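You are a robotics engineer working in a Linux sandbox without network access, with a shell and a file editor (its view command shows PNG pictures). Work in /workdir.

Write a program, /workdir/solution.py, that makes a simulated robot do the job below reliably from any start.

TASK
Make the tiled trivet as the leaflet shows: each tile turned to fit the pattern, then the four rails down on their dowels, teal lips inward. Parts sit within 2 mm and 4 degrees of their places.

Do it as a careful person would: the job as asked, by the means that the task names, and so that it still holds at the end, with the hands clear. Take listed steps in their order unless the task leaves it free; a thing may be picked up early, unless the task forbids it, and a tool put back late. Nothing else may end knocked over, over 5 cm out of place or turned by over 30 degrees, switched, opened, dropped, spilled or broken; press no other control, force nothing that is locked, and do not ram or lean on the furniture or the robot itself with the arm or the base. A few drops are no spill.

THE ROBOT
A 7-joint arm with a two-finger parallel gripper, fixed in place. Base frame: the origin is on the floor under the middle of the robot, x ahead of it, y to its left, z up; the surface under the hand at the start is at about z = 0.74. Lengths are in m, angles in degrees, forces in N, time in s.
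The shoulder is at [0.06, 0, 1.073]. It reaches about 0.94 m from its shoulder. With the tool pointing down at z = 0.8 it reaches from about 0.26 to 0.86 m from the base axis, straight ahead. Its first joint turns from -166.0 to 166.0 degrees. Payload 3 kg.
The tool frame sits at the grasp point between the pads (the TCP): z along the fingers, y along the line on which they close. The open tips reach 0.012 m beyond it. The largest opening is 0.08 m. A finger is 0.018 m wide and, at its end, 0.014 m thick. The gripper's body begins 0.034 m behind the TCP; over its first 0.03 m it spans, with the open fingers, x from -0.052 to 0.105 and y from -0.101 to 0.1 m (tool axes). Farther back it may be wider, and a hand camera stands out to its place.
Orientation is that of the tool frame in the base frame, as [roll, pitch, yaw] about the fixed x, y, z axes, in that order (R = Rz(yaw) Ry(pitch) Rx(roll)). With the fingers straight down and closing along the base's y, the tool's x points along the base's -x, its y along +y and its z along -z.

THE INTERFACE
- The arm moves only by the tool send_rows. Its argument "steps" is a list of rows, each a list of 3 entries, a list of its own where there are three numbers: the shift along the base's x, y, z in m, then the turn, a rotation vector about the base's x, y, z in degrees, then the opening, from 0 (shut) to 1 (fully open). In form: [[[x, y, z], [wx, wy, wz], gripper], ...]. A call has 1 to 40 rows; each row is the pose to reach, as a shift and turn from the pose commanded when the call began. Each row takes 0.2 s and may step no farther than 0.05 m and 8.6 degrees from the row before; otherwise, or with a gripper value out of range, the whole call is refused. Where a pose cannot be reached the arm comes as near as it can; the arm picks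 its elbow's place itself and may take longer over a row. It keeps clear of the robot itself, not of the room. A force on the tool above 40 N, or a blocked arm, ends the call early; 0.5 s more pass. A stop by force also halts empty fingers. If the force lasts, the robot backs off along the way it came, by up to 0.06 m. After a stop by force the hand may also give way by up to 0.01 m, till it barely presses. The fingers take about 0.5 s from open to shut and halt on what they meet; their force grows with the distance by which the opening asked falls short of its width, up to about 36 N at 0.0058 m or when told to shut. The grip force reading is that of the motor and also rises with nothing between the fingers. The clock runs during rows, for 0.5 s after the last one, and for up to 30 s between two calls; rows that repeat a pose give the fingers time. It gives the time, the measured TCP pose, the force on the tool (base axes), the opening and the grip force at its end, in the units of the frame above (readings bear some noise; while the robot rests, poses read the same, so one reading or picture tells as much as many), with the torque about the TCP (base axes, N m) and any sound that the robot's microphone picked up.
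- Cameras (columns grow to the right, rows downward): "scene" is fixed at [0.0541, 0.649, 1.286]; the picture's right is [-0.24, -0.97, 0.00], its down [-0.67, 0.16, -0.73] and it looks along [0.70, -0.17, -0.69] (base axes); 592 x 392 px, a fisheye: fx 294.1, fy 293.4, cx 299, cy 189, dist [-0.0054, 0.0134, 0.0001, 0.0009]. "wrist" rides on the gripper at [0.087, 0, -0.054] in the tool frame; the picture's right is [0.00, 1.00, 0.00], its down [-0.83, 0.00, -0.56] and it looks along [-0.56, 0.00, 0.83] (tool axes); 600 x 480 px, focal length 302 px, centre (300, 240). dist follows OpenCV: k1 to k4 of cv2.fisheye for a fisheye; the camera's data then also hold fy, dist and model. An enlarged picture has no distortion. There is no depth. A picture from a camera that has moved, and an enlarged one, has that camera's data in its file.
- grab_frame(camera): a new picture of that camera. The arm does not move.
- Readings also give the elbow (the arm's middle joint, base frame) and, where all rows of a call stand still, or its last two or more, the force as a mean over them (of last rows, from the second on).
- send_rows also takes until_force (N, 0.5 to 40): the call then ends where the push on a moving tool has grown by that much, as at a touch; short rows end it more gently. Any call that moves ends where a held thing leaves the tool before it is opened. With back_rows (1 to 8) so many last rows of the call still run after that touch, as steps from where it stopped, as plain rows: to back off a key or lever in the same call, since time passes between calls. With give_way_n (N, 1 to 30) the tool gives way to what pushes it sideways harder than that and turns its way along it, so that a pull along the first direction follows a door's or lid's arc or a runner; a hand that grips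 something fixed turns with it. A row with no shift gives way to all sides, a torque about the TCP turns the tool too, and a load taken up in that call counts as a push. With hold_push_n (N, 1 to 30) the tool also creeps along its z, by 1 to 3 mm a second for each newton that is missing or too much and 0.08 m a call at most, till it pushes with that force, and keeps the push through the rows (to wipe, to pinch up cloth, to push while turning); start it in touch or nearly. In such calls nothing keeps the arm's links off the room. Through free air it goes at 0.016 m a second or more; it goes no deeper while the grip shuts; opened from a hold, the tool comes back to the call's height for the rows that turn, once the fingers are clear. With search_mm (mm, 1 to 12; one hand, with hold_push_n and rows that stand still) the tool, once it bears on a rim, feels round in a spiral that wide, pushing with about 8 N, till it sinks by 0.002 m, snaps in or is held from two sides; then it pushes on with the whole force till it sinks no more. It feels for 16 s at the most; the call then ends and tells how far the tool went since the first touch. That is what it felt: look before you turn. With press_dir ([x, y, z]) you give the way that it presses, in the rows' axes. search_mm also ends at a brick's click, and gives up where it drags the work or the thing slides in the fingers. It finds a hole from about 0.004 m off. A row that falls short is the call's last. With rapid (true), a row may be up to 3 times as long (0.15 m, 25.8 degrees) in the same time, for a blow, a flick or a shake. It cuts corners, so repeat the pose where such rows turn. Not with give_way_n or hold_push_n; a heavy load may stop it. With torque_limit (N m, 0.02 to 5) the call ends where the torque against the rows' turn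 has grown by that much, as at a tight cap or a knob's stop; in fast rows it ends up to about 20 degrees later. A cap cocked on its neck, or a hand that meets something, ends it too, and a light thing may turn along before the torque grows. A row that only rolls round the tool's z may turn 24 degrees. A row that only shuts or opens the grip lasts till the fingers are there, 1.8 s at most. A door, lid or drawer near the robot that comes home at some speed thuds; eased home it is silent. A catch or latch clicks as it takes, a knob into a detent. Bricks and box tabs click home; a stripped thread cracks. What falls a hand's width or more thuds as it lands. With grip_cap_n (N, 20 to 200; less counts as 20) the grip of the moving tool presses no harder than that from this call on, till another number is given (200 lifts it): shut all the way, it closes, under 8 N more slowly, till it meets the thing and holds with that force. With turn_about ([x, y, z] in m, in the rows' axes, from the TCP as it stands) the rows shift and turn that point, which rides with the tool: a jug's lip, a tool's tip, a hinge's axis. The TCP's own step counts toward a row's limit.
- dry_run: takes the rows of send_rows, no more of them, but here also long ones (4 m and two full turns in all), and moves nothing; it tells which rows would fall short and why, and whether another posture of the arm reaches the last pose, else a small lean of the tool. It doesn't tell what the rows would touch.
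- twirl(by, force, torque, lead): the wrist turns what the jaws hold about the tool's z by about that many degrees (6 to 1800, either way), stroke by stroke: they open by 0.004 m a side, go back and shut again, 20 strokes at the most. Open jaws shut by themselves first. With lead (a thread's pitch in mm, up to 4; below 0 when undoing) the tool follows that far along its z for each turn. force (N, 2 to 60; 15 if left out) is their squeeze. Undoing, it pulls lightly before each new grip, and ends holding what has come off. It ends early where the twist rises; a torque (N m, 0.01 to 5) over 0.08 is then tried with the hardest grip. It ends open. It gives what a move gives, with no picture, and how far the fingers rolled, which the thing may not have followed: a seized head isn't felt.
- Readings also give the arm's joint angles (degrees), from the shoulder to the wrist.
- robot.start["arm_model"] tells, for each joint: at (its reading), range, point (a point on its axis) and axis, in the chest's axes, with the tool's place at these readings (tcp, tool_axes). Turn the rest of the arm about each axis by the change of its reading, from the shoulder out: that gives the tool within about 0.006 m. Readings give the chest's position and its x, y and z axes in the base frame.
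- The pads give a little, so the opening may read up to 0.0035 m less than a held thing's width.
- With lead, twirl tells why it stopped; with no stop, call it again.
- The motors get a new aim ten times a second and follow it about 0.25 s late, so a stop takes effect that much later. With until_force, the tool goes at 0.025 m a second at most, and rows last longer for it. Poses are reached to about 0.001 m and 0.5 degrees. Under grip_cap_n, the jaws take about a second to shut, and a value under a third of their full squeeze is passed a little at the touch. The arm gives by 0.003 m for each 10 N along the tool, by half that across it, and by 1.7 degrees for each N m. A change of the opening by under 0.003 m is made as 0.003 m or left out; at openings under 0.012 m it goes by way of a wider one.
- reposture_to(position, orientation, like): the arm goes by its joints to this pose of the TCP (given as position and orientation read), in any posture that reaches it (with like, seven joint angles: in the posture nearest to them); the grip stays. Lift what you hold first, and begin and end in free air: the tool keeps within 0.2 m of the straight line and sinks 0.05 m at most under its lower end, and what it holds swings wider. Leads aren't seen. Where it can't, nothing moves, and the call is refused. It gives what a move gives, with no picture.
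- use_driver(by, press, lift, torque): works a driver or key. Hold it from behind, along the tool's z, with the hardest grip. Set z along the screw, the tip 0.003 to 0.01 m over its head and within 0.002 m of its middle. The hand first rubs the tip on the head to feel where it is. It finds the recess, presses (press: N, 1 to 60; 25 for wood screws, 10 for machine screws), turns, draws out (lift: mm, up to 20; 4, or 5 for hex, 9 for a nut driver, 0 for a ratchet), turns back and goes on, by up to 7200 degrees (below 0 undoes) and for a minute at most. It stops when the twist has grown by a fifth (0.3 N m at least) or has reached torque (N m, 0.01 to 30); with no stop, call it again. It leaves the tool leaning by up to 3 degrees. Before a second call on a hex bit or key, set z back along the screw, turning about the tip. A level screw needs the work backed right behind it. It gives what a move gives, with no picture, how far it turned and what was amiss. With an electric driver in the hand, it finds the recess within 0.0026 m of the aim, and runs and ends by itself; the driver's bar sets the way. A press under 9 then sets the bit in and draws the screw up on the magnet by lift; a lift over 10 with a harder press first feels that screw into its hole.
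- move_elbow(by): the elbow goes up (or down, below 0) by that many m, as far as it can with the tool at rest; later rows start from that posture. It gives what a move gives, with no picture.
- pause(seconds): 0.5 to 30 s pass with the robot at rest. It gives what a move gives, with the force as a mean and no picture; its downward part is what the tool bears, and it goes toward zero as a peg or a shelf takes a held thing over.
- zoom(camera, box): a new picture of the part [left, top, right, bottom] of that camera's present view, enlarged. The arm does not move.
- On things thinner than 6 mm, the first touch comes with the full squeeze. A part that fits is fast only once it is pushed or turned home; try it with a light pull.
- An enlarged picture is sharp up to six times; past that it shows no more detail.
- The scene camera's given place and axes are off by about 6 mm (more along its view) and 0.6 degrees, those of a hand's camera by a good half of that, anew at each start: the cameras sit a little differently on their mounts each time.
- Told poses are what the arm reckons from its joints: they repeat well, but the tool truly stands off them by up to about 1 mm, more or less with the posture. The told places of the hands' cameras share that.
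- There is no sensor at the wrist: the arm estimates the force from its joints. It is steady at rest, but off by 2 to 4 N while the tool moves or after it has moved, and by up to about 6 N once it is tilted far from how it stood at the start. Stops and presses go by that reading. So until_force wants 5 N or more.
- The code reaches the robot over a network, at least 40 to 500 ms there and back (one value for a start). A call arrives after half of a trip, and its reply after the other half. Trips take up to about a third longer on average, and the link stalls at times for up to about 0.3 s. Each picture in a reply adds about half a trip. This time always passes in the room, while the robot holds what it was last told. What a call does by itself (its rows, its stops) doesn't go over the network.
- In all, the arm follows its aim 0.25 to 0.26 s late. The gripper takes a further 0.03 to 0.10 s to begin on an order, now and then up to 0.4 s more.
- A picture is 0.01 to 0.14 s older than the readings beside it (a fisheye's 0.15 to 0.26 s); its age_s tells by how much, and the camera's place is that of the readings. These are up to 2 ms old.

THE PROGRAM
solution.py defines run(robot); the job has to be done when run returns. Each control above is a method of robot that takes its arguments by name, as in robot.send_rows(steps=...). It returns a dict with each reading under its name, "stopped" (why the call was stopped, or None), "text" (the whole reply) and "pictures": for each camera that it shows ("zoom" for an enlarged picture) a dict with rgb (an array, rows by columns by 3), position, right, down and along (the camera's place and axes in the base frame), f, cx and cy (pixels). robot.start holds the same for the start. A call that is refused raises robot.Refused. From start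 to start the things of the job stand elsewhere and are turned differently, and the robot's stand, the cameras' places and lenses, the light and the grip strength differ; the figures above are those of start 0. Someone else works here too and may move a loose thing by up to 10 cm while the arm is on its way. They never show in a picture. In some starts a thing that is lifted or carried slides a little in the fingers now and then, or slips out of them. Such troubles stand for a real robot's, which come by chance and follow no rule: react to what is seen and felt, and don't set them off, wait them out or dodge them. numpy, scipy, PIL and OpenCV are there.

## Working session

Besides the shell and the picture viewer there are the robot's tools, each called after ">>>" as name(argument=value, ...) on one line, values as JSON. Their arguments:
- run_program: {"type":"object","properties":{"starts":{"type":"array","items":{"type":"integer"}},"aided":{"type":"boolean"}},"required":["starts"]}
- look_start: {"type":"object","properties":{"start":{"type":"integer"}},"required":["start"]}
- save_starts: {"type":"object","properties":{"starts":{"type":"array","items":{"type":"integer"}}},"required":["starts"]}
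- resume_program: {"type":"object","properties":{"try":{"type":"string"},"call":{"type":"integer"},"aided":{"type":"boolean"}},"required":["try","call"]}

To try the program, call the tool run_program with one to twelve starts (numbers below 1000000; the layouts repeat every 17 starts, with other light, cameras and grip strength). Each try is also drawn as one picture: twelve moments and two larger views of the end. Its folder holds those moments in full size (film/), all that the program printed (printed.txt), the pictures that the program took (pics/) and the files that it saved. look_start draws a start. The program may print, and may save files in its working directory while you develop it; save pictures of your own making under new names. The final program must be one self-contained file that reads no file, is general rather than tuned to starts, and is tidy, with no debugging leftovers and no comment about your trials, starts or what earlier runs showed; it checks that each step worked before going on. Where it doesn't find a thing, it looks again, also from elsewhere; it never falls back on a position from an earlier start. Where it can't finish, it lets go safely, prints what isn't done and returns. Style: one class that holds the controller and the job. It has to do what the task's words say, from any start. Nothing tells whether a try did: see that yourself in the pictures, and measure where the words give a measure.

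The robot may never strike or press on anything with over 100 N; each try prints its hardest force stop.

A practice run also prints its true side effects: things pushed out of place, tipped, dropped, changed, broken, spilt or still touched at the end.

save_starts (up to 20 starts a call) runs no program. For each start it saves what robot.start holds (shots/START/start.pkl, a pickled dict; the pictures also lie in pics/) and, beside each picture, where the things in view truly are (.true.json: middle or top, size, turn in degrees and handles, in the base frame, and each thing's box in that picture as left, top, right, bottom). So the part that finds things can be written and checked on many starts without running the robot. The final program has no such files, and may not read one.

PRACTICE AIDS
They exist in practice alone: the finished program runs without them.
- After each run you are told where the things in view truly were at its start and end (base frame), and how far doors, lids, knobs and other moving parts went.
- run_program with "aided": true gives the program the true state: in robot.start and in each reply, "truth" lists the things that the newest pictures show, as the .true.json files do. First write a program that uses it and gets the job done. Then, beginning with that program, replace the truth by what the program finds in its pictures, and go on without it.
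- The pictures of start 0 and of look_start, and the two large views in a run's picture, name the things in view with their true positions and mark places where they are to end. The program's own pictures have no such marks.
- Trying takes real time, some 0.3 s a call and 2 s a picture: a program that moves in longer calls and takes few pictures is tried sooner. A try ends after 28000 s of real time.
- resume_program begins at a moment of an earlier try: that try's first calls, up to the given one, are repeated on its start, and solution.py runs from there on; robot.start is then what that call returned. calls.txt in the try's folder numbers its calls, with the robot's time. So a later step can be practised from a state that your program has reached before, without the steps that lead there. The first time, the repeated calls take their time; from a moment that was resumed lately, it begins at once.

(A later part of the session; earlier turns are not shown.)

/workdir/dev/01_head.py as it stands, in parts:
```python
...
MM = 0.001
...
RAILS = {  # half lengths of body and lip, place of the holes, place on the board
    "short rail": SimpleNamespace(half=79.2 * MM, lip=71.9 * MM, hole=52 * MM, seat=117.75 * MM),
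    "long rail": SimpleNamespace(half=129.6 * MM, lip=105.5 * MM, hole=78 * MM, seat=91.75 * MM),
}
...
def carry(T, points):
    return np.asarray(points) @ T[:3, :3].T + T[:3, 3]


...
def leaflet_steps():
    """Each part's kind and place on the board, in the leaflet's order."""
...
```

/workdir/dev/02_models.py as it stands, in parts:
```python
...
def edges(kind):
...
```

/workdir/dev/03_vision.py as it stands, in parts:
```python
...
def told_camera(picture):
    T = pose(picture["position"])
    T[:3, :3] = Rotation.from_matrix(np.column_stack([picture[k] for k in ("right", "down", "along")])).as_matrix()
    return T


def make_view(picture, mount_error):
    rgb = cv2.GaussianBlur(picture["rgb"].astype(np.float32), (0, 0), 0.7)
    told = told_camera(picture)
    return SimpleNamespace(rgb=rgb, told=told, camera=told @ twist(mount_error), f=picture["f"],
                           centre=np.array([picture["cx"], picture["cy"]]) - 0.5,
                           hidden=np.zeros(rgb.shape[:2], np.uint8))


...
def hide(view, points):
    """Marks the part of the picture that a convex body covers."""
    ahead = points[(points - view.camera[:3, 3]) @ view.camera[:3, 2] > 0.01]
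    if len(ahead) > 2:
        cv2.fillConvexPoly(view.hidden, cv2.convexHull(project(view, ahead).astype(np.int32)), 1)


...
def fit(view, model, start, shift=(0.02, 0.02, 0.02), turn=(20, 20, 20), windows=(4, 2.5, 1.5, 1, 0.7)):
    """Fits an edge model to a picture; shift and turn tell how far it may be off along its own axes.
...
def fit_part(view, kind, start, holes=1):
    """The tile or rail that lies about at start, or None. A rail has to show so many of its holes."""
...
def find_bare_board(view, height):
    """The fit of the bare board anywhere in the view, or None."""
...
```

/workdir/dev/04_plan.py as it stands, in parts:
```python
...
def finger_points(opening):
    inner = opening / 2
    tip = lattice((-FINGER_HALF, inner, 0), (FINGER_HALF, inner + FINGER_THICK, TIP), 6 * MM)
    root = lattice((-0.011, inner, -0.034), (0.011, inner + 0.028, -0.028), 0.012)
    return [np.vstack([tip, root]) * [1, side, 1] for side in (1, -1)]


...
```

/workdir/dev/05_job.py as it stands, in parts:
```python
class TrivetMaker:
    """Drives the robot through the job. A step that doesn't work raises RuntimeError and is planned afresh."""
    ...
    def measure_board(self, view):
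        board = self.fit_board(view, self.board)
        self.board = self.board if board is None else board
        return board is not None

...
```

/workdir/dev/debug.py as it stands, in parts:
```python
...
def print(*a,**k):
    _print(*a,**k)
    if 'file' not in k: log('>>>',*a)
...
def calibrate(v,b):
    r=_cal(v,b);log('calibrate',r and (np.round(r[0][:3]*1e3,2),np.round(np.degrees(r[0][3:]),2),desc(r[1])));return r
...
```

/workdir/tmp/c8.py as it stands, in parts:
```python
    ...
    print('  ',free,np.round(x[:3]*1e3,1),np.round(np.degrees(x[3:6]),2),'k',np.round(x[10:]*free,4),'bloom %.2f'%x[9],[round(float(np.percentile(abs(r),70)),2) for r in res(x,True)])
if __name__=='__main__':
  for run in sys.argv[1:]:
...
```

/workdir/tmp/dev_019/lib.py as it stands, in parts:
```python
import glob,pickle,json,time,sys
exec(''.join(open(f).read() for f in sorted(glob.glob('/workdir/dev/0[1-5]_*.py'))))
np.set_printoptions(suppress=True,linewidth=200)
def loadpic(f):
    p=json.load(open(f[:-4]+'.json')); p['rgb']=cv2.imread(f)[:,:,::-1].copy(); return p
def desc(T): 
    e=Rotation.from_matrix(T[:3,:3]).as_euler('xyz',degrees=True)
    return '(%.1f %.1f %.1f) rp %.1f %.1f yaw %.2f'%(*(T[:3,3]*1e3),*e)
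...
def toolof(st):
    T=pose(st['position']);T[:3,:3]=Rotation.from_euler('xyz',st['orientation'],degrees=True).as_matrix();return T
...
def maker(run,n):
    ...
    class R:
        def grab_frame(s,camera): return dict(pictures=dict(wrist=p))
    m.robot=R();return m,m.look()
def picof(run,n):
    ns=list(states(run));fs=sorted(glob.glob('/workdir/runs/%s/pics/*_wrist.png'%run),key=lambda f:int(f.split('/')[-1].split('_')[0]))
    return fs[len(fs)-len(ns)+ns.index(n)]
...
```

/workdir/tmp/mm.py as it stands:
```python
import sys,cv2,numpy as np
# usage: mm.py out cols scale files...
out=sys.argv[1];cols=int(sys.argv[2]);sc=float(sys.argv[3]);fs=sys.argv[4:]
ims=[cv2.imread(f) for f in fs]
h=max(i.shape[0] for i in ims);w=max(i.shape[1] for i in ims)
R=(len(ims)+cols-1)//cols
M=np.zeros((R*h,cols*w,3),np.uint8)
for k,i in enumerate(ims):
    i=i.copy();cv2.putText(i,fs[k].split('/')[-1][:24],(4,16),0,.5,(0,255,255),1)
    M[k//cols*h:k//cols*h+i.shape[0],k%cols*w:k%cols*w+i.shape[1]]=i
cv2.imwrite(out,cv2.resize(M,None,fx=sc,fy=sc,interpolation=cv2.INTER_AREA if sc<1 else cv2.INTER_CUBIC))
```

>>> run_program(starts=[1010,1011,1012,1013])

```text
start 1010: the program ran to its end; ended at 603 s after 345 calls; force stops 0; side effects: none; picture: runs/036_start1010/film.png
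truly, at the start (base frame, m): blue tile middle [0.493, -0.383, 0.754], turned 2.0 degrees; green tile middle [0.649, -0.305, 0.754], turned 0.0 degrees; green tile middle [0.649, -0.227, 0.754], turned 177.0 degrees; blue tile middle [0.577, -0.205, 0.754], turned 85.0 degrees; green tile middle [0.763, -0.43, 0.752], turned -134.0 degrees; yellow tile middle [0.571, -0.383, 0.754], turned -2.0 degrees; yellow tile middle [0.649, -0.383, 0.754], turned 88.0 degrees; green tile middle [0.727, -0.305, 0.754], turned -2.0 degrees; blue tile middle [0.571, -0.305, 0.754], turned 93.0 degrees; green tile middle [0.493, -0.211, 0.754], turned 58.0 degrees; green tile middle [0.727, -0.227, 0.754], turned -177.0 degrees; blue tile middle [0.48, -0.319, 0.754], turned -95.0 degrees; long rail middle [0.644, 0.194, 0.756], turned -173.0 degrees; long rail middle [0.63, 0.314, 0.756], turned -173.0 degrees; short rail middle [0.637, 0.254, 0.756], turned -173.0 degrees; short rail middle [0.624, 0.373, 0.756], turned -173.0 degrees
truly, at the end (base frame, m): blue tile middle [0.752, 0.058, 0.765], turned -180.0 degrees; green tile middle [0.7, 0.058, 0.765], turned 180.0 degrees; green tile middle [0.648, 0.006, 0.765], turned -90.0 degrees; blue tile middle [0.648, 0.058, 0.765], turned -90.0 degrees; green tile middle [0.752, 0.006, 0.765], turned 90.0 degrees; yellow tile middle [0.7, 0.006, 0.765], turned -180.0 degrees; yellow tile middle [0.7, -0.046, 0.765], turned 0.0 degrees; green tile middle [0.7, -0.099, 0.765], turned 0.0 degrees; blue tile middle [0.648, -0.098, 0.765], turned 0.0 degrees; green tile middle [0.752, -0.046, 0.765], turned 90.0 degrees; green tile middle [0.648, -0.046, 0.765], turned -90.0 degrees; blue tile middle [0.752, -0.099, 0.765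], turned 90.0 degrees; long rail middle [0.612, -0.02, 0.767], turned -90.0 degrees; long rail middle [0.789, -0.02, 0.767], turned 90.0 degrees; short rail middle [0.7, 0.094, 0.767], turned 180.0 degrees; short rail middle [0.7, -0.135, 0.767], turned 0.0 degrees
yellow tile: in place
yellow tile: in place
green tile: the green tile slipped out of the fingers
green tile: in place
green tile: in place
green tile: the green tile slipped out of the fingers
green tile: in place
green tile: in place
green tile: in place
green tile: in place
blue tile: the part doesn't come into line
blue tile: in place
blue tile: in place
blue tile: in place
blue tile: in place
short rail: in place
short rail: in place
long rail: in place
long rail: in place
The trivet is made.

start 1011: the program ran to its end; ended at 1885 s after 523 calls; force stops 0; side effects: none; picture: runs/036_start1011/film.png
truly, at the start (base frame, m): blue tile middle [0.508, -0.377, 0.752], turned -102.0 degrees; green tile middle [0.649, -0.255, 0.754], turned 0.0 degrees; green tile middle [0.649, -0.177, 0.754], turned 177.0 degrees; blue tile middle [0.571, -0.177, 0.754], turned 179.0 degrees; green tile middle [0.85, -0.179, 0.745], turned -180.0 degrees; yellow tile middle [0.577, -0.357, 0.754], turned 170.0 degrees; yellow tile middle [0.649, -0.333, 0.754], turned 88.0 degrees; green tile middle [0.727, -0.255, 0.754], turned -2.0 degrees; blue tile middle [0.571, -0.255, 0.754], turned 93.0 degrees; green tile middle [0.493, -0.177, 0.754], turned 88.0 degrees; green tile middle [0.747, -0.153, 0.754], turned -7.0 degrees; blue tile middle [0.494, -0.285, 0.754], turned -77.0 degrees; long rail middle [0.638, 0.235, 0.756], turned 3.0 degrees; long rail middle [0.65, 0.37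, 0.756], turned -177.0 degrees; short rail middle [0.653, 0.31, 0.756], turned -177.0 degrees; short rail middle [0.723, 0.44, 0.756], turned -171.0 degrees
truly, at the end (base frame, m): blue tile middle [0.752, 0.108, 0.765], turned 180.0 degrees; green tile middle [0.7, 0.108, 0.765], turned -180.0 degrees; green tile middle [0.648, 0.004, 0.765], turned -90.0 degrees; blue tile middle [0.648, -0.048, 0.765], turned 0.0 degrees; green tile middle [0.752, 0.056, 0.765], turned 91.0 degrees; yellow tile middle [0.7, 0.056, 0.765], turned -180.0 degrees; yellow tile middle [0.7, 0.004, 0.765], turned 0.0 degrees; green tile middle [0.7, -0.048, 0.765], turned 0.0 degrees; blue tile middle [0.648, 0.108, 0.765], turned -90.0 degrees; green tile middle [0.752, 0.004, 0.765], turned 90.0 degrees; green tile middle [0.648, 0.056, 0.765], turned -90.0 degrees; blue tile middle [0.752, -0.048, 0.765], turned 90.0 degrees; long rail middle [0.612, 0.03, 0.767], turned -90.0 degrees; long rail middle [0.788, 0.03, 0.767], turned 90.0 degrees; short rail middle [0.7, 0.144, 0.767], turned -180.0 degrees; short rail middle [0.7, -0.084, 0.767], turned 0.0 degrees
yellow tile: in place
yellow tile: in place
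green tile: in place
green tile: in place
green tile: in place
green tile: in place
green tile: in place
green tile: in place
blue tile: in place
blue tile: in place
blue tile: in place
blue tile: in place
short rail: in place
short rail: in place
long rail: in place
long rail: in place
short rail: a short rail is no longer where it was
short rail: none is to be seen
short rail: none is to be seen
short rail: none is to be seen
short rail: none is to be seen
short rail: none is to be seen
short rail: none is to be seen
short rail: none is to be seen
short rail: none is to be seen
short rail: none is to be seen
short rail: none is to be seen
short rail: none is to be seen
short rail: none is to be seen
short rail: none is to be seen
short rail: none is to be seen
Stopped: a short rail could not be put in its place. Not in place: short rail

start 1012: the program ran to its end; ended at 531 s after 308 calls; force stops 0; side effects: none; picture: runs/036_start1012/film.png
truly, at the start (base frame, m): blue tile middle [0.705, 0.074, 0.754], turned -44.0 degrees; green tile middle [0.73, 0.247, 0.754], turned -136.0 degrees; green tile middle [0.69, 0.298, 0.754], turned -138.0 degrees; blue tile middle [0.635, 0.243, 0.754], turned -136.0 degrees; green tile middle [0.907, 0.214, 0.751], turned 95.0 degrees; yellow tile middle [0.775, 0.116, 0.754], turned -62.0 degrees; yellow tile middle [0.8, 0.188, 0.754], turned 133.0 degrees; green tile middle [0.8, 0.298, 0.754], turned 43.0 degrees; blue tile middle [0.69, 0.188, 0.754], turned 138.0 degrees; green tile middle [0.58, 0.188, 0.754], turned 133.0 degrees; green tile middle [0.745, 0.354, 0.754], turned -132.0 degrees; blue tile middle [0.635, 0.133, 0.754], turned -133.0 degrees; long rail middle [0.41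, 0.581, 0.756], turned -133.0 degrees; long rail middle [0.321, 0.662, 0.756], turned -133.0 degrees; short rail middle [0.408, 0.665, 0.756], turned 46.0 degrees; short rail middle [0.277, 0.702, 0.756], turned -133.0 degrees
truly, at the end (base frame, m): blue tile middle [0.562, 0.573, 0.765], turned -135.0 degrees; green tile middle [0.525, 0.536, 0.765], turned -135.0 degrees; green tile middle [0.561, 0.426, 0.765], turned -46.0 degrees; blue tile middle [0.598, 0.389, 0.765], turned 45.0 degrees; green tile middle [0.599, 0.536, 0.765], turned 135.0 degrees; yellow tile middle [0.598, 0.462, 0.765], turned 45.0 degrees; yellow tile middle [0.561, 0.499, 0.765], turned -135.0 degrees; green tile middle [0.524, 0.462, 0.765], turned -45.0 degrees; blue tile middle [0.488, 0.499, 0.765], turned -45.0 degrees; green tile middle [0.635, 0.499, 0.765], turned 135.0 degrees; green tile middle [0.635, 0.426, 0.765], turned 45.0 degrees; blue tile middle [0.672, 0.463, 0.765], turned 135.0 degrees; long rail middle [0.518, 0.418, 0.767], turned -45.0 degrees; long rail middle [0.643, 0.543, 0.767], turned 135.0 degrees; short rail middle [0.499, 0.562, 0.767], turned -135.0 degrees; short rail middle [0.661, 0.4, 0.767], turned 45.0 degrees
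yellow tile: in place
yellow tile: in place
green tile: in place
green tile: in place
green tile: in place
green tile: a green tile is no longer where it was
green tile: in place
green tile: in place
green tile: in place
blue tile: in place
blue tile: in place
blue tile: in place
blue tile: in place
short rail: in place
short rail: in place
long rail: in place
long rail: in place
The trivet is made.

start 1013: the program ran to its end; ended at 660 s after 370 calls; force stops 0; side effects: none; picture: runs/036_start1013/film.png
truly, at the start (base frame, m): blue tile middle [0.627, 0.143, 0.754], turned 47.0 degrees; green tile middle [0.683, 0.308, 0.754], turned 45.0 degrees; green tile middle [0.628, 0.364, 0.754], turned -138.0 degrees; blue tile middle [0.572, 0.309, 0.754], turned -136.0 degrees; green tile middle [0.833, 0.271, 0.751], turned -25.0 degrees; yellow tile middle [0.682, 0.198, 0.754], turned 43.0 degrees; yellow tile middle [0.738, 0.253, 0.754], turned 132.0 degrees; green tile middle [0.738, 0.363, 0.754], turned 42.0 degrees; blue tile middle [0.627, 0.253, 0.754], turned 137.0 degrees; green tile middle [0.517, 0.254, 0.754], turned 133.0 degrees; green tile middle [0.666, 0.419, 0.754], turned 145.0 degrees; blue tile middle [0.572, 0.199, 0.754], turned -133.0 degrees; long rail middle [0.369, 0.704, 0.756], turned 66.0 degrees; long rail middle [0.241, 0.737, 0.756], turned -122.0 degrees; short rail middle [0.292, 0.705, 0.756], turned -122.0 degrees; short rail middle [0.19, 0.768, 0.756], turned -122.0 degrees
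truly, at the end (base frame, m): blue tile middle [0.417, 0.57, 0.765], turned -45.0 degrees; green tile middle [0.564, 0.496, 0.765], turned 45.0 degrees; green tile middle [0.454, 0.533, 0.765], turned -45.0 degrees; blue tile middle [0.601, 0.534, 0.765], turned 135.0 degrees; green tile middle [0.528, 0.607, 0.765], turned 135.0 degrees; yellow tile middle [0.527, 0.534, 0.765], turned 45.0 degrees; yellow tile middle [0.491, 0.571, 0.765], turned -135.0 degrees; green tile middle [0.491, 0.496, 0.765], turned -45.0 degrees; blue tile middle [0.527, 0.46, 0.765], turned 45.0 degrees; green tile middle [0.564, 0.57, 0.765], turned 135.0 degrees; green tile middle [0.454, 0.607, 0.765], turned -135.0 degrees; blue tile middle [0.49, 0.644, 0.765], turned -135.0 degrees; long rail middle [0.571, 0.614, 0.767], turned 135.0 degrees; long rail middle [0.447, 0.489, 0.767], turned -45.0 degrees; short rail middle [0.428, 0.633, 0.767], turned -135.0 degrees; short rail middle [0.59, 0.471, 0.767], turned 45.0 degrees
yellow tile: in place
yellow tile: the yellow tile slipped out of the fingers
yellow tile: in place
green tile: in place
green tile: in place
green tile: in place
green tile: in place
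green tile: in place
green tile: in place
blue tile: a finger met something beside a blue tile
blue tile: a blue tile is no longer where it was
blue tile: in place
blue tile: in place
blue tile: in place
blue tile: in place
short rail: the short rail slipped out of the fingers
short rail: in place
short rail: the part met something on the way down
short rail: the part met something on the way down
short rail: in place
long rail: in place
long rail: in place
The trivet is made.
```

```bash
cd /workdir; python - <<'E'
import glob,json,numpy as np
fs=sorted(glob.glob('/workdir/runs/036_start1011/pics/*_wrist.json'),key=lambda f:int(f.split('/')[-1].split('_')[0]))
print(len(fs))
for f in fs:
    p=json.load(open(f));n=int(f.split('/')[-1].split('_')[0])
    if 295<n<375: print(n,np.round(p['position'],3),np.round(p['along'],2))
E
grep -n "" runs/036_start1011/calls.txt | sed -n '275,312p' | tr '\n' ';'
```

```text
192
298 [ 0.611 -0.057  0.858] [-0.01  0.56 -0.83]
300 [ 0.61  -0.057  0.852] [ 0.02  0.57 -0.82]
310 [ 0.609 -0.057  0.879] [-0.    0.56 -0.83]
312 [0.564 0.365 0.863] [ 0.56  0.03 -0.83]
317 [0.788 0.117 0.858] [ 0.   -0.56 -0.83]
320 [0.788 0.117 0.851] [ 0.   -0.57 -0.82]
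330 [0.792 0.117 0.878] [ 0.   -0.56 -0.83]
332 [0.698 0.045 1.   ] [ 0.01 -0.08 -1.  ]
334 [0.683 0.029 0.999] [ 0.08  0.   -1.  ]
336 [0.7   0.013 1.   ] [-0.01  0.07 -1.  ]
339 [0.717 0.03  0.999] [-0.07 -0.01 -1.  ]
341 [0.797 0.035 1.044] [-0.33 -0.01 -0.94]
343 [ 0.711 -0.197  0.957] [-0.04  0.76 -0.65]
346 [0.776 0.085 0.909] [-0.44  0.09 -0.9 ]
348 [0.772 0.132 0.909] [-0.41 -0.18 -0.89]
350 [0.752 0.044 0.91 ] [-0.31  0.32 -0.9 ]
352 [0.778 0.044 1.044] [-0.26  0.2  -0.94]
354 [0.643 0.023 1.044] [ 0.19  0.27 -0.94]
357 [ 0.634 -0.042  1.044] [ 0.22  0.24 -0.94]
359 [ 0.773 -0.035  1.045] [-0.24  0.22 -0.94]
363 [ 0.399 -0.258  1.322] [ 0.3  -0.23 -0.93]
365 [0.486 0.022 1.321] [ 0.38  0.02 -0.93]
368 [0.373 0.289 1.322] [ 0.28  0.26 -0.93]
370 [0.354 0.272 1.044] [ 0.24  0.22 -0.94]
372 [0.36  0.411 1.044] [ 0.22 -0.24 -0.94]
374 [0.628 0.096 1.044] [ 0.25 -0.22 -0.94]
275:275 520.4 s send_rows;276:276 522.8 s send_rows;277:277 524.3 s send_rows;278:278 528.3 s send_rows;279:279 528.6 s grab_frame;280:280 530.5 s send_rows;281:281 530.7 s grab_frame;282:282 532.1 s send_rows;283:283 533.8 s send_rows;284:284 535.5 s send_rows;285:285 537.0 s send_rows;286:286 538.3 s send_rows;287:287 539.8 s send_rows;288:288 543.6 s send_rows;289:289 545.0 s send_rows;290:290 546.1 s send_rows;291:291 546.3 s grab_frame;292:292 548.6 s send_rows;293:293 548.8 s grab_frame;294:294 553.1 s send_rows;295:295 553.4 s grab_frame;296:296 557.2 s send_rows;297:297 557.5 s grab_frame;298:298 561.4 s send_rows;299:299 561.6 s grab_frame;300:300 563.8 s send_rows;301:301 564.0 s grab_frame;302:302 580.7 s send_rows;303:303 580.9 s grab_frame;304:304 594.0 s send_rows;305:305 594.3 s grab_frame;306:306 598.3 s send_rows;307:307 598.5 s grab_frame;308:308 603.6 s send_rows;309:309 603.8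 s grab_frame;310:310 607.2 s send_rows;311:311 607.4 s grab_frame;312:312 622.2 s send_rows;
```

```bash
cd /workdir && python tmp/mm.py tmp/o.png 3 1 $(for n in 332 334 336 339 341 343; do echo runs/036_start1011/pics/${n}_wrist.png; done)
```

```text
(no output)
```

View /workdir/tmp/o.png

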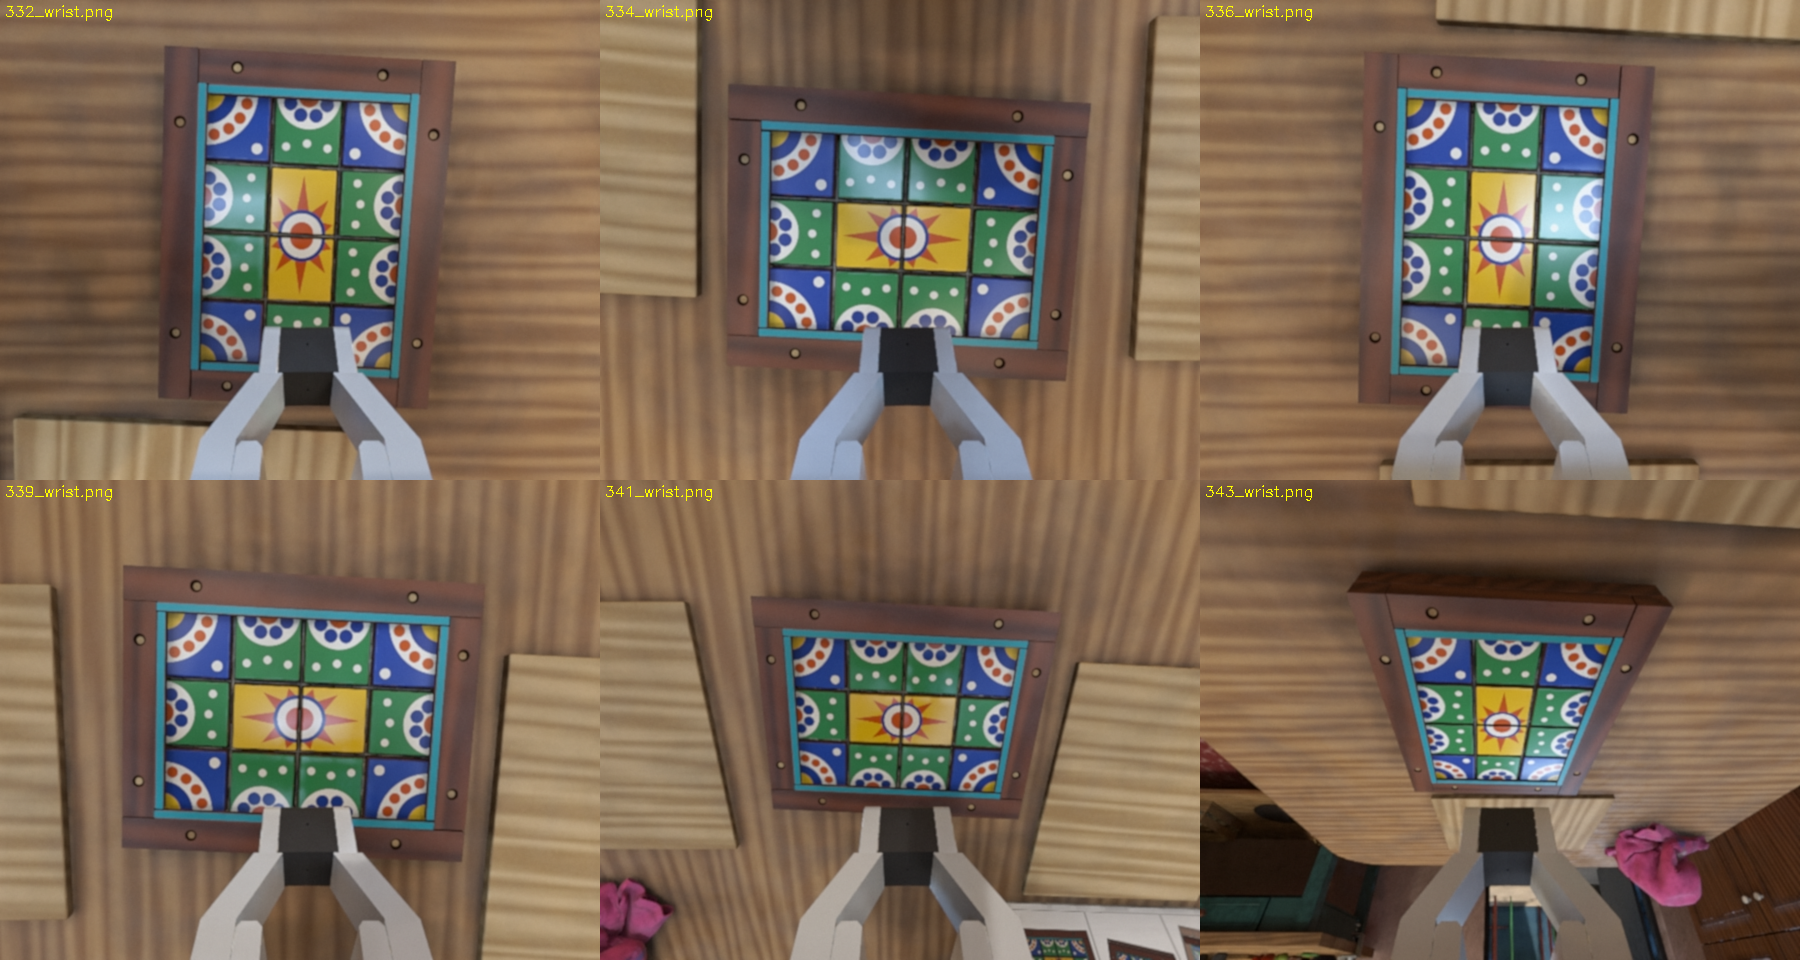

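```bash
cd /workdir && cat > tmp/rev.py <<'E'
# offline review on the pictures of a clean run
import sys;sys.path.insert(0,'/workdir/dev')
from lib import *
def pics(run): return sorted(glob.glob('/workdir/runs/%s/pics/*_wrist.png'%run),key=lambda f:int(f.split('/')[-1].split('_')[0]))
C2T=None
def viewof(f,mount,w=0.0):
    global C2T
    p=loadpic(f);v=make_view(p,mount)
    if C2T is None:
        st=pickle.load(open('/workdir/shots/1018/start.pkl','rb'));C2T=np.linalg.inv(told_camera(st['pictures']['wrist']))@toolof(st)
    for pts in finger_points(w): hide(v,carry(v.told@C2T,pts))
    return v
def setup(run):
    fs=pics(run);vs=[viewof(f,np.zeros(6)) for f in fs[1:14]]
    b=next(s for s in (find_bare_board(v,.76) for v in vs if v.camera[2,3]<1.1) if s).T;b[2,3]=.76
    return calibrate([v for v in vs if v.camera[2,3]<.99],b)
if __name__=='__main__':
    run='036_start1011';mount,board=setup(run);print(mount,desc(board))
    m=TrivetMaker.__new__(TrivetMaker);m.board=board;m.seats=[SimpleNamespace(kind=k,place=p,taken=p) for k,p in leaflet_steps()]
    for n in (332,334,336,339,341,343):
        v=viewof('runs/%s/pics/%d_wrist.png'%(run,n),mount);print(n,m.measure_board(v),desc(m.board))
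        for s in m.seats[12:]:
            T=m.board@s.place;p=fit_part(v,s.kind,T)
            a=fit(v,edges(s.kind),T,(0.02,0.02,0.003),(1,1,10),(5,3.5,2.5));b=fit(v,edges(s.kind),a.T,turn=(4,10,10),windows=(3,2,1.5,1,.7))
            c=fit(v,edges(s.kind),T,(3*MM,3*MM,1*MM),(1,1,3),(2.5,1.5,1,.7))
            rims=lambda b:[round(float(b.close[np.linalg.norm(b.samples-(x*RAILS[s.kind].hole,0),axis=1)<6*MM].mean()),2) for x in (-1,1)] if b.score else None
            print('  ',s.kind,bool(p),desc(np.linalg.inv(T)@b.T),'sc %.2f sh %.2f d %.1f'%(b.score,b.share,b.doubt*1e3),rims(b),'| tight',desc(np.linalg.inv(T)@c.T),'%.2f'%c.score,rims(c))
E
python tmp/rev.py 2>&1 | grep -v Warn | grep -v "ret = \|return _meth\|rims="
```

```text
[-0.00273721  0.00230305  0.0027618   0.00666804  0.0052937  -0.00294549] (699.7 30.0 760.0) rp 0.0 0.0 yaw 90.11
332 True (699.8 30.3 760.0) rp 0.0 0.0 yaw 90.09
   short rail False (-0.7 -0.6 -1.0) rp -0.5 -1.0 yaw 0.64 sc 0.86 sh 1.00 d 0.4 [0.53, 0.53] | tight (-0.4 -0.3 -0.4) rp -0.1 -0.1 yaw 0.18 0.83 [0.56, 0.53]
   short rail False (-0.2 -2.3 -1.1) rp -0.3 0.5 yaw -1.90 sc 0.76 sh 0.19 d 1.6 [0.8, nan] | tight (-0.2 -0.1 -0.4) rp 0.1 0.0 yaw 0.06 0.68 [0.86, nan]
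   long rail True (0.4 -0.1 0.1) rp 0.8 0.5 yaw -0.21 sc 0.87 sh 1.00 d 0.3 [0.71, 0.47] | tight (0.3 -0.1 0.0) rp 0.5 0.4 yaw -0.17 0.87 [0.65, 0.5]
   long rail True (0.1 0.0 0.3) rp 0.2 -0.3 yaw 0.12 sc 0.81 sh 0.99 d 0.3 [0.47, 0.74] | tight (0.1 0.0 0.2) rp 0.1 -0.3 yaw 0.09 0.81 [0.47, 0.71]
334 True (699.5 30.2 759.8) rp 0.0 0.0 yaw 90.12
   short rail False (-0.9 -0.7 -1.3) rp -0.4 -1.4 yaw 0.80 sc 0.82 sh 1.00 d 0.5 [0.53, 0.47] | tight (-0.3 -0.3 -0.6) rp 0.1 -0.2 yaw 0.13 0.80 [0.56, 0.41]
   short rail False (0.1 -0.8 -1.4) rp 0.6 0.2 yaw -0.01 sc 0.80 sh 1.00 d 0.5 [0.53, 0.44] | tight (0.1 -0.5 -0.8) rp 0.3 -0.1 yaw 0.09 0.79 [0.53, 0.5]
   long rail True (0.0 -0.1 0.2) rp 0.4 -0.0 yaw -0.09 sc 0.86 sh 1.00 d 0.3 [0.62, 0.59] | tight (0.1 -0.1 0.2) rp 0.2 -0.0 yaw -0.11 0.86 [0.62, 0.59]
   long rail True (0.2 -0.1 -0.2) rp 0.2 -0.0 yaw 0.03 sc 0.81 sh 0.71 d 0.3 [0.44, 0.74] | tight (0.2 -0.1 -0.2) rp 0.1 -0.0 yaw 0.03 0.81 [0.44, 0.74]
336 True (699.5 29.5 760.1) rp 0.0 0.0 yaw 90.18
   short rail False (-0.9 -0.1 -0.7) rp -0.8 -2.0 yaw 1.44 sc 0.91 sh 0.16 d 1.8 [nan, nan] | tight (-0.3 0.3 -0.7) rp -0.0 -0.2 yaw 0.76 0.92 [nan, nan]
   short rail False (-0.1 -0.6 -0.9) rp 0.2 -0.1 yaw 0.06 sc 0.82 sh 1.00 d 0.4 [0.5, 0.5] | tight (-0.1 -0.5 -0.6) rp 0.1 -0.2 yaw 0.09 0.81 [0.5, 0.53]
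   long rail False (-0.2 -0.1 -0.0) rp 0.7 -0.3 yaw -0.13 sc 0.86 sh 0.98 d 0.3 [0.59, 0.59] | tight (-0.2 -0.1 -0.0) rp 0.4 -0.2 yaw -0.15 0.87 [0.59, 0.59]
   long rail True (0.2 -0.1 0.1) rp 0.2 0.2 yaw -0.05 sc 0.83 sh 1.00 d 0.3 [0.5, 0.71] | tight (0.1 -0.1 0.1) rp 0.1 0.1 yaw -0.03 0.83 [0.47, 0.71]
339 True (700.4 29.9 759.7) rp 0.0 0.0 yaw 90.10
   short rail False (-0.8 -0.9 -1.7) rp -0.8 -1.2 yaw 0.80 sc 0.79 sh 1.00 d 0.5 [0.47, 0.47] | tight (-0.4 -0.4 -0.7) rp -0.2 -0.0 yaw 0.16 0.80 [0.5, 0.41]
   short rail True (-0.5 -0.3 -0.2) rp 0.3 -1.9 yaw 0.89 sc 0.79 sh 1.00 d 0.7 [0.44, 0.62] | tight (-0.2 -0.5 -0.6) rp 0.2 -0.5 yaw 0.13 0.80 [0.44, 0.59]
   long rail False (0.1 -0.2 -0.2) rp 0.6 0.1 yaw -0.16 sc 0.84 sh 0.71 d 0.3 [0.59, 0.53] | tight (0.1 -0.2 -0.2) rp 0.4 0.0 yaw -0.15 0.85 [0.62, 0.56]
   long rail True (0.2 0.1 0.6) rp 0.0 -0.0 yaw 0.03 sc 0.86 sh 1.00 d 0.3 [0.5, 0.74] | tight (0.2 0.0 0.5) rp -0.0 -0.0 yaw 0.03 0.86 [0.5, 0.74]
341 True (700.1 30.2 759.8) rp 0.0 0.0 yaw 90.16
   short rail False (0.6 -0.2 -0.2) rp 0.8 -1.1 yaw 0.56 sc 0.79 sh 0.96 d 3.1 [0.5, 0.44] | tight (0.6 0.0 0.1) rp 0.4 -0.7 yaw 0.36 0.78 [0.5, 0.41]
   short rail False (-0.9 -0.5 -0.9) rp 1.3 1.3 yaw -0.69 sc 0.76 sh 0.96 d 3.4 [0.44, 0.5] | tight (-0.6 -0.2 -0.0) rp 0.8 0.5 yaw -0.31 0.76 [0.41, 0.53]
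   long rail False (-0.0 0.1 0.0) rp 1.4 0.1 yaw -0.17 sc 0.78 sh 0.87 d 0.6 [0.35, 0.0] | tight (-0.1 -0.0 -0.0) rp 0.8 0.0 yaw -0.12 0.77 [0.35, 0.0]
   long rail True (-1.1 -0.2 0.1) rp 0.5 -1.6 yaw -0.09 sc 0.80 sh 1.00 d 0.4 [0.44, 0.62] | tight (0.1 -0.1 0.1) rp 0.0 -0.3 yaw -0.05 0.77 [0.0, 0.74]
343 True (699.5 30.3 760.3) rp 0.0 0.0 yaw 90.17
   short rail False (-0.1 -6.3 -3.0) rp -1.8 0.7 yaw -0.47 sc 0.75 sh 1.00 d 1.6 [0.56, 0.44] | tight (1.0 -0.2 0.3) rp -0.7 -0.1 yaw 0.83 0.70 [0.56, 0.53]
   short rail True (-0.3 -0.2 -0.8) rp 2.2 -0.6 yaw -0.38 sc 0.79 sh 0.76 d 0.4 [0.59, 0.79] | tight (0.1 -0.2 -0.3) rp 0.1 -0.1 yaw -0.06 0.75 [0.59, 0.82]
   long rail True (-0.1 -0.0 0.1) rp 0.3 0.1 yaw -0.20 sc 0.92 sh 0.97 d 2.4 [0.79, 0.62] | tight (-0.2 -0.1 -0.0) rp 0.2 0.1 yaw -0.21 0.92 [0.79, 0.62]
   long rail True (-0.1 0.1 0.4) rp 1.0 0.0 yaw -0.00 sc 0.89 sh 0.97 d 2.2 [0.59, 0.68] | tight (0.4 -0.1 -0.1) rp 0.4 -0.1 yaw 0.04 0.90 [0.56, 0.71]
```

```bash
cd /workdir && ls && cat tmp/rev.py && cat tmp/ed.py && wc -l solution.py dev/*.py
```

```text
dev
pics
runs
shots
solution.py
start0
tmp
# offline review on the pictures of a clean run
import sys;sys.path.insert(0,'/workdir/dev')
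from lib import *
def pics(run): return sorted(glob.glob('/workdir/runs/%s/pics/*_wrist.png'%run),key=lambda f:int(f.split('/')[-1].split('_')[0]))
C2T=None
def viewof(f,mount,w=0.0):
    global C2T
    p=loadpic(f);v=make_view(p,mount)
    if C2T is None:
        st=pickle.load(open('/workdir/shots/1018/start.pkl','rb'));C2T=np.linalg.inv(told_camera(st['pictures']['wrist']))@toolof(st)
    for pts in finger_points(w): hide(v,carry(v.told@C2T,pts))
    return v
def setup(run):
    fs=pics(run);vs=[viewof(f,np.zeros(6)) for f in fs[1:14]]
    b=next(s for s in (find_bare_board(v,.76) for v in vs if v.camera[2,3]<1.1) if s).T;b[2,3]=.76
    return calibrate([v for v in vs if v.camera[2,3]<.99],b)
if __name__=='__main__':
    run='036_start1011';mount,board=setup(run);print(mount,desc(board))
    m=TrivetMaker.__new__(TrivetMaker);m.board=board;m.seats=[SimpleNamespace(kind=k,place=p,taken=p) for k,p in leaflet_steps()]
    for n in (332,334,336,339,341,343):
        v=viewof('runs/%s/pics/%d_wrist.png'%(run,n),mount);print(n,m.measure_board(v),desc(m.board))
        for s in m.seats[12:]:
            T=m.board@s.place;p=fit_part(v,s.kind,T)
            a=fit(v,edges(s.kind),T,(0.02,0.02,0.003),(1,1,10),(5,3.5,2.5));b=fit(v,edges(s.kind),a.T,turn=(4,10,10),windows=(3,2,1.5,1,.7))
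            c=fit(v,edges(s.kind),T,(3*MM,3*MM,1*MM),(1,1,3),(2.5,1.5,1,.7))
            rims=lambda b:[round(float(b.close[np.linalg.norm(b.samples-(x*RAILS[s.kind].hole,0),axis=1)<6*MM].mean()),2) for x in (-1,1)] if b.score else None
            print('  ',s.kind,bool(p),desc(np.linalg.inv(T)@b.T),'sc %.2f sh %.2f d %.1f'%(b.score,b.share,b.doubt*1e3),rims(b),'| tight',desc(np.linalg.inv(T)@c.T),'%.2f'%c.score,rims(c))
V='/workdir/dev/03_vision.py';J='/workdir/dev/05_job.py';H='/workdir/dev/01_head.py';M='/workdir/dev/02_models.py';P='/workdir/dev/04_plan.py';D='/workdir/dev/debug.py'
def sub(p,a,b,c=1):
    s=open(p).read();assert a in s,(p,a);assert c==0 or s.count(a)==1,('many',a);open(p,'w').write(s.replace(a,b))
def between(p,a,b,new):
    s=open(p).read();i=s.index(a);j=s.index(b,i+1);open(p,'w').write(s[:i]+new+s[j:])
  1784 solution.py
   197 dev/01_head.py
   152 dev/02_models.py
   371 dev/03_vision.py
   143 dev/04_plan.py
   921 dev/05_job.py
     4 dev/build.py
    88 dev/debug.py
    22 dev/inject.py
    26 dev/inject2.py
    12 dev/inject3.py
    36 dev/lib.py
    16 dev/mkresume.py
  3772 total
```

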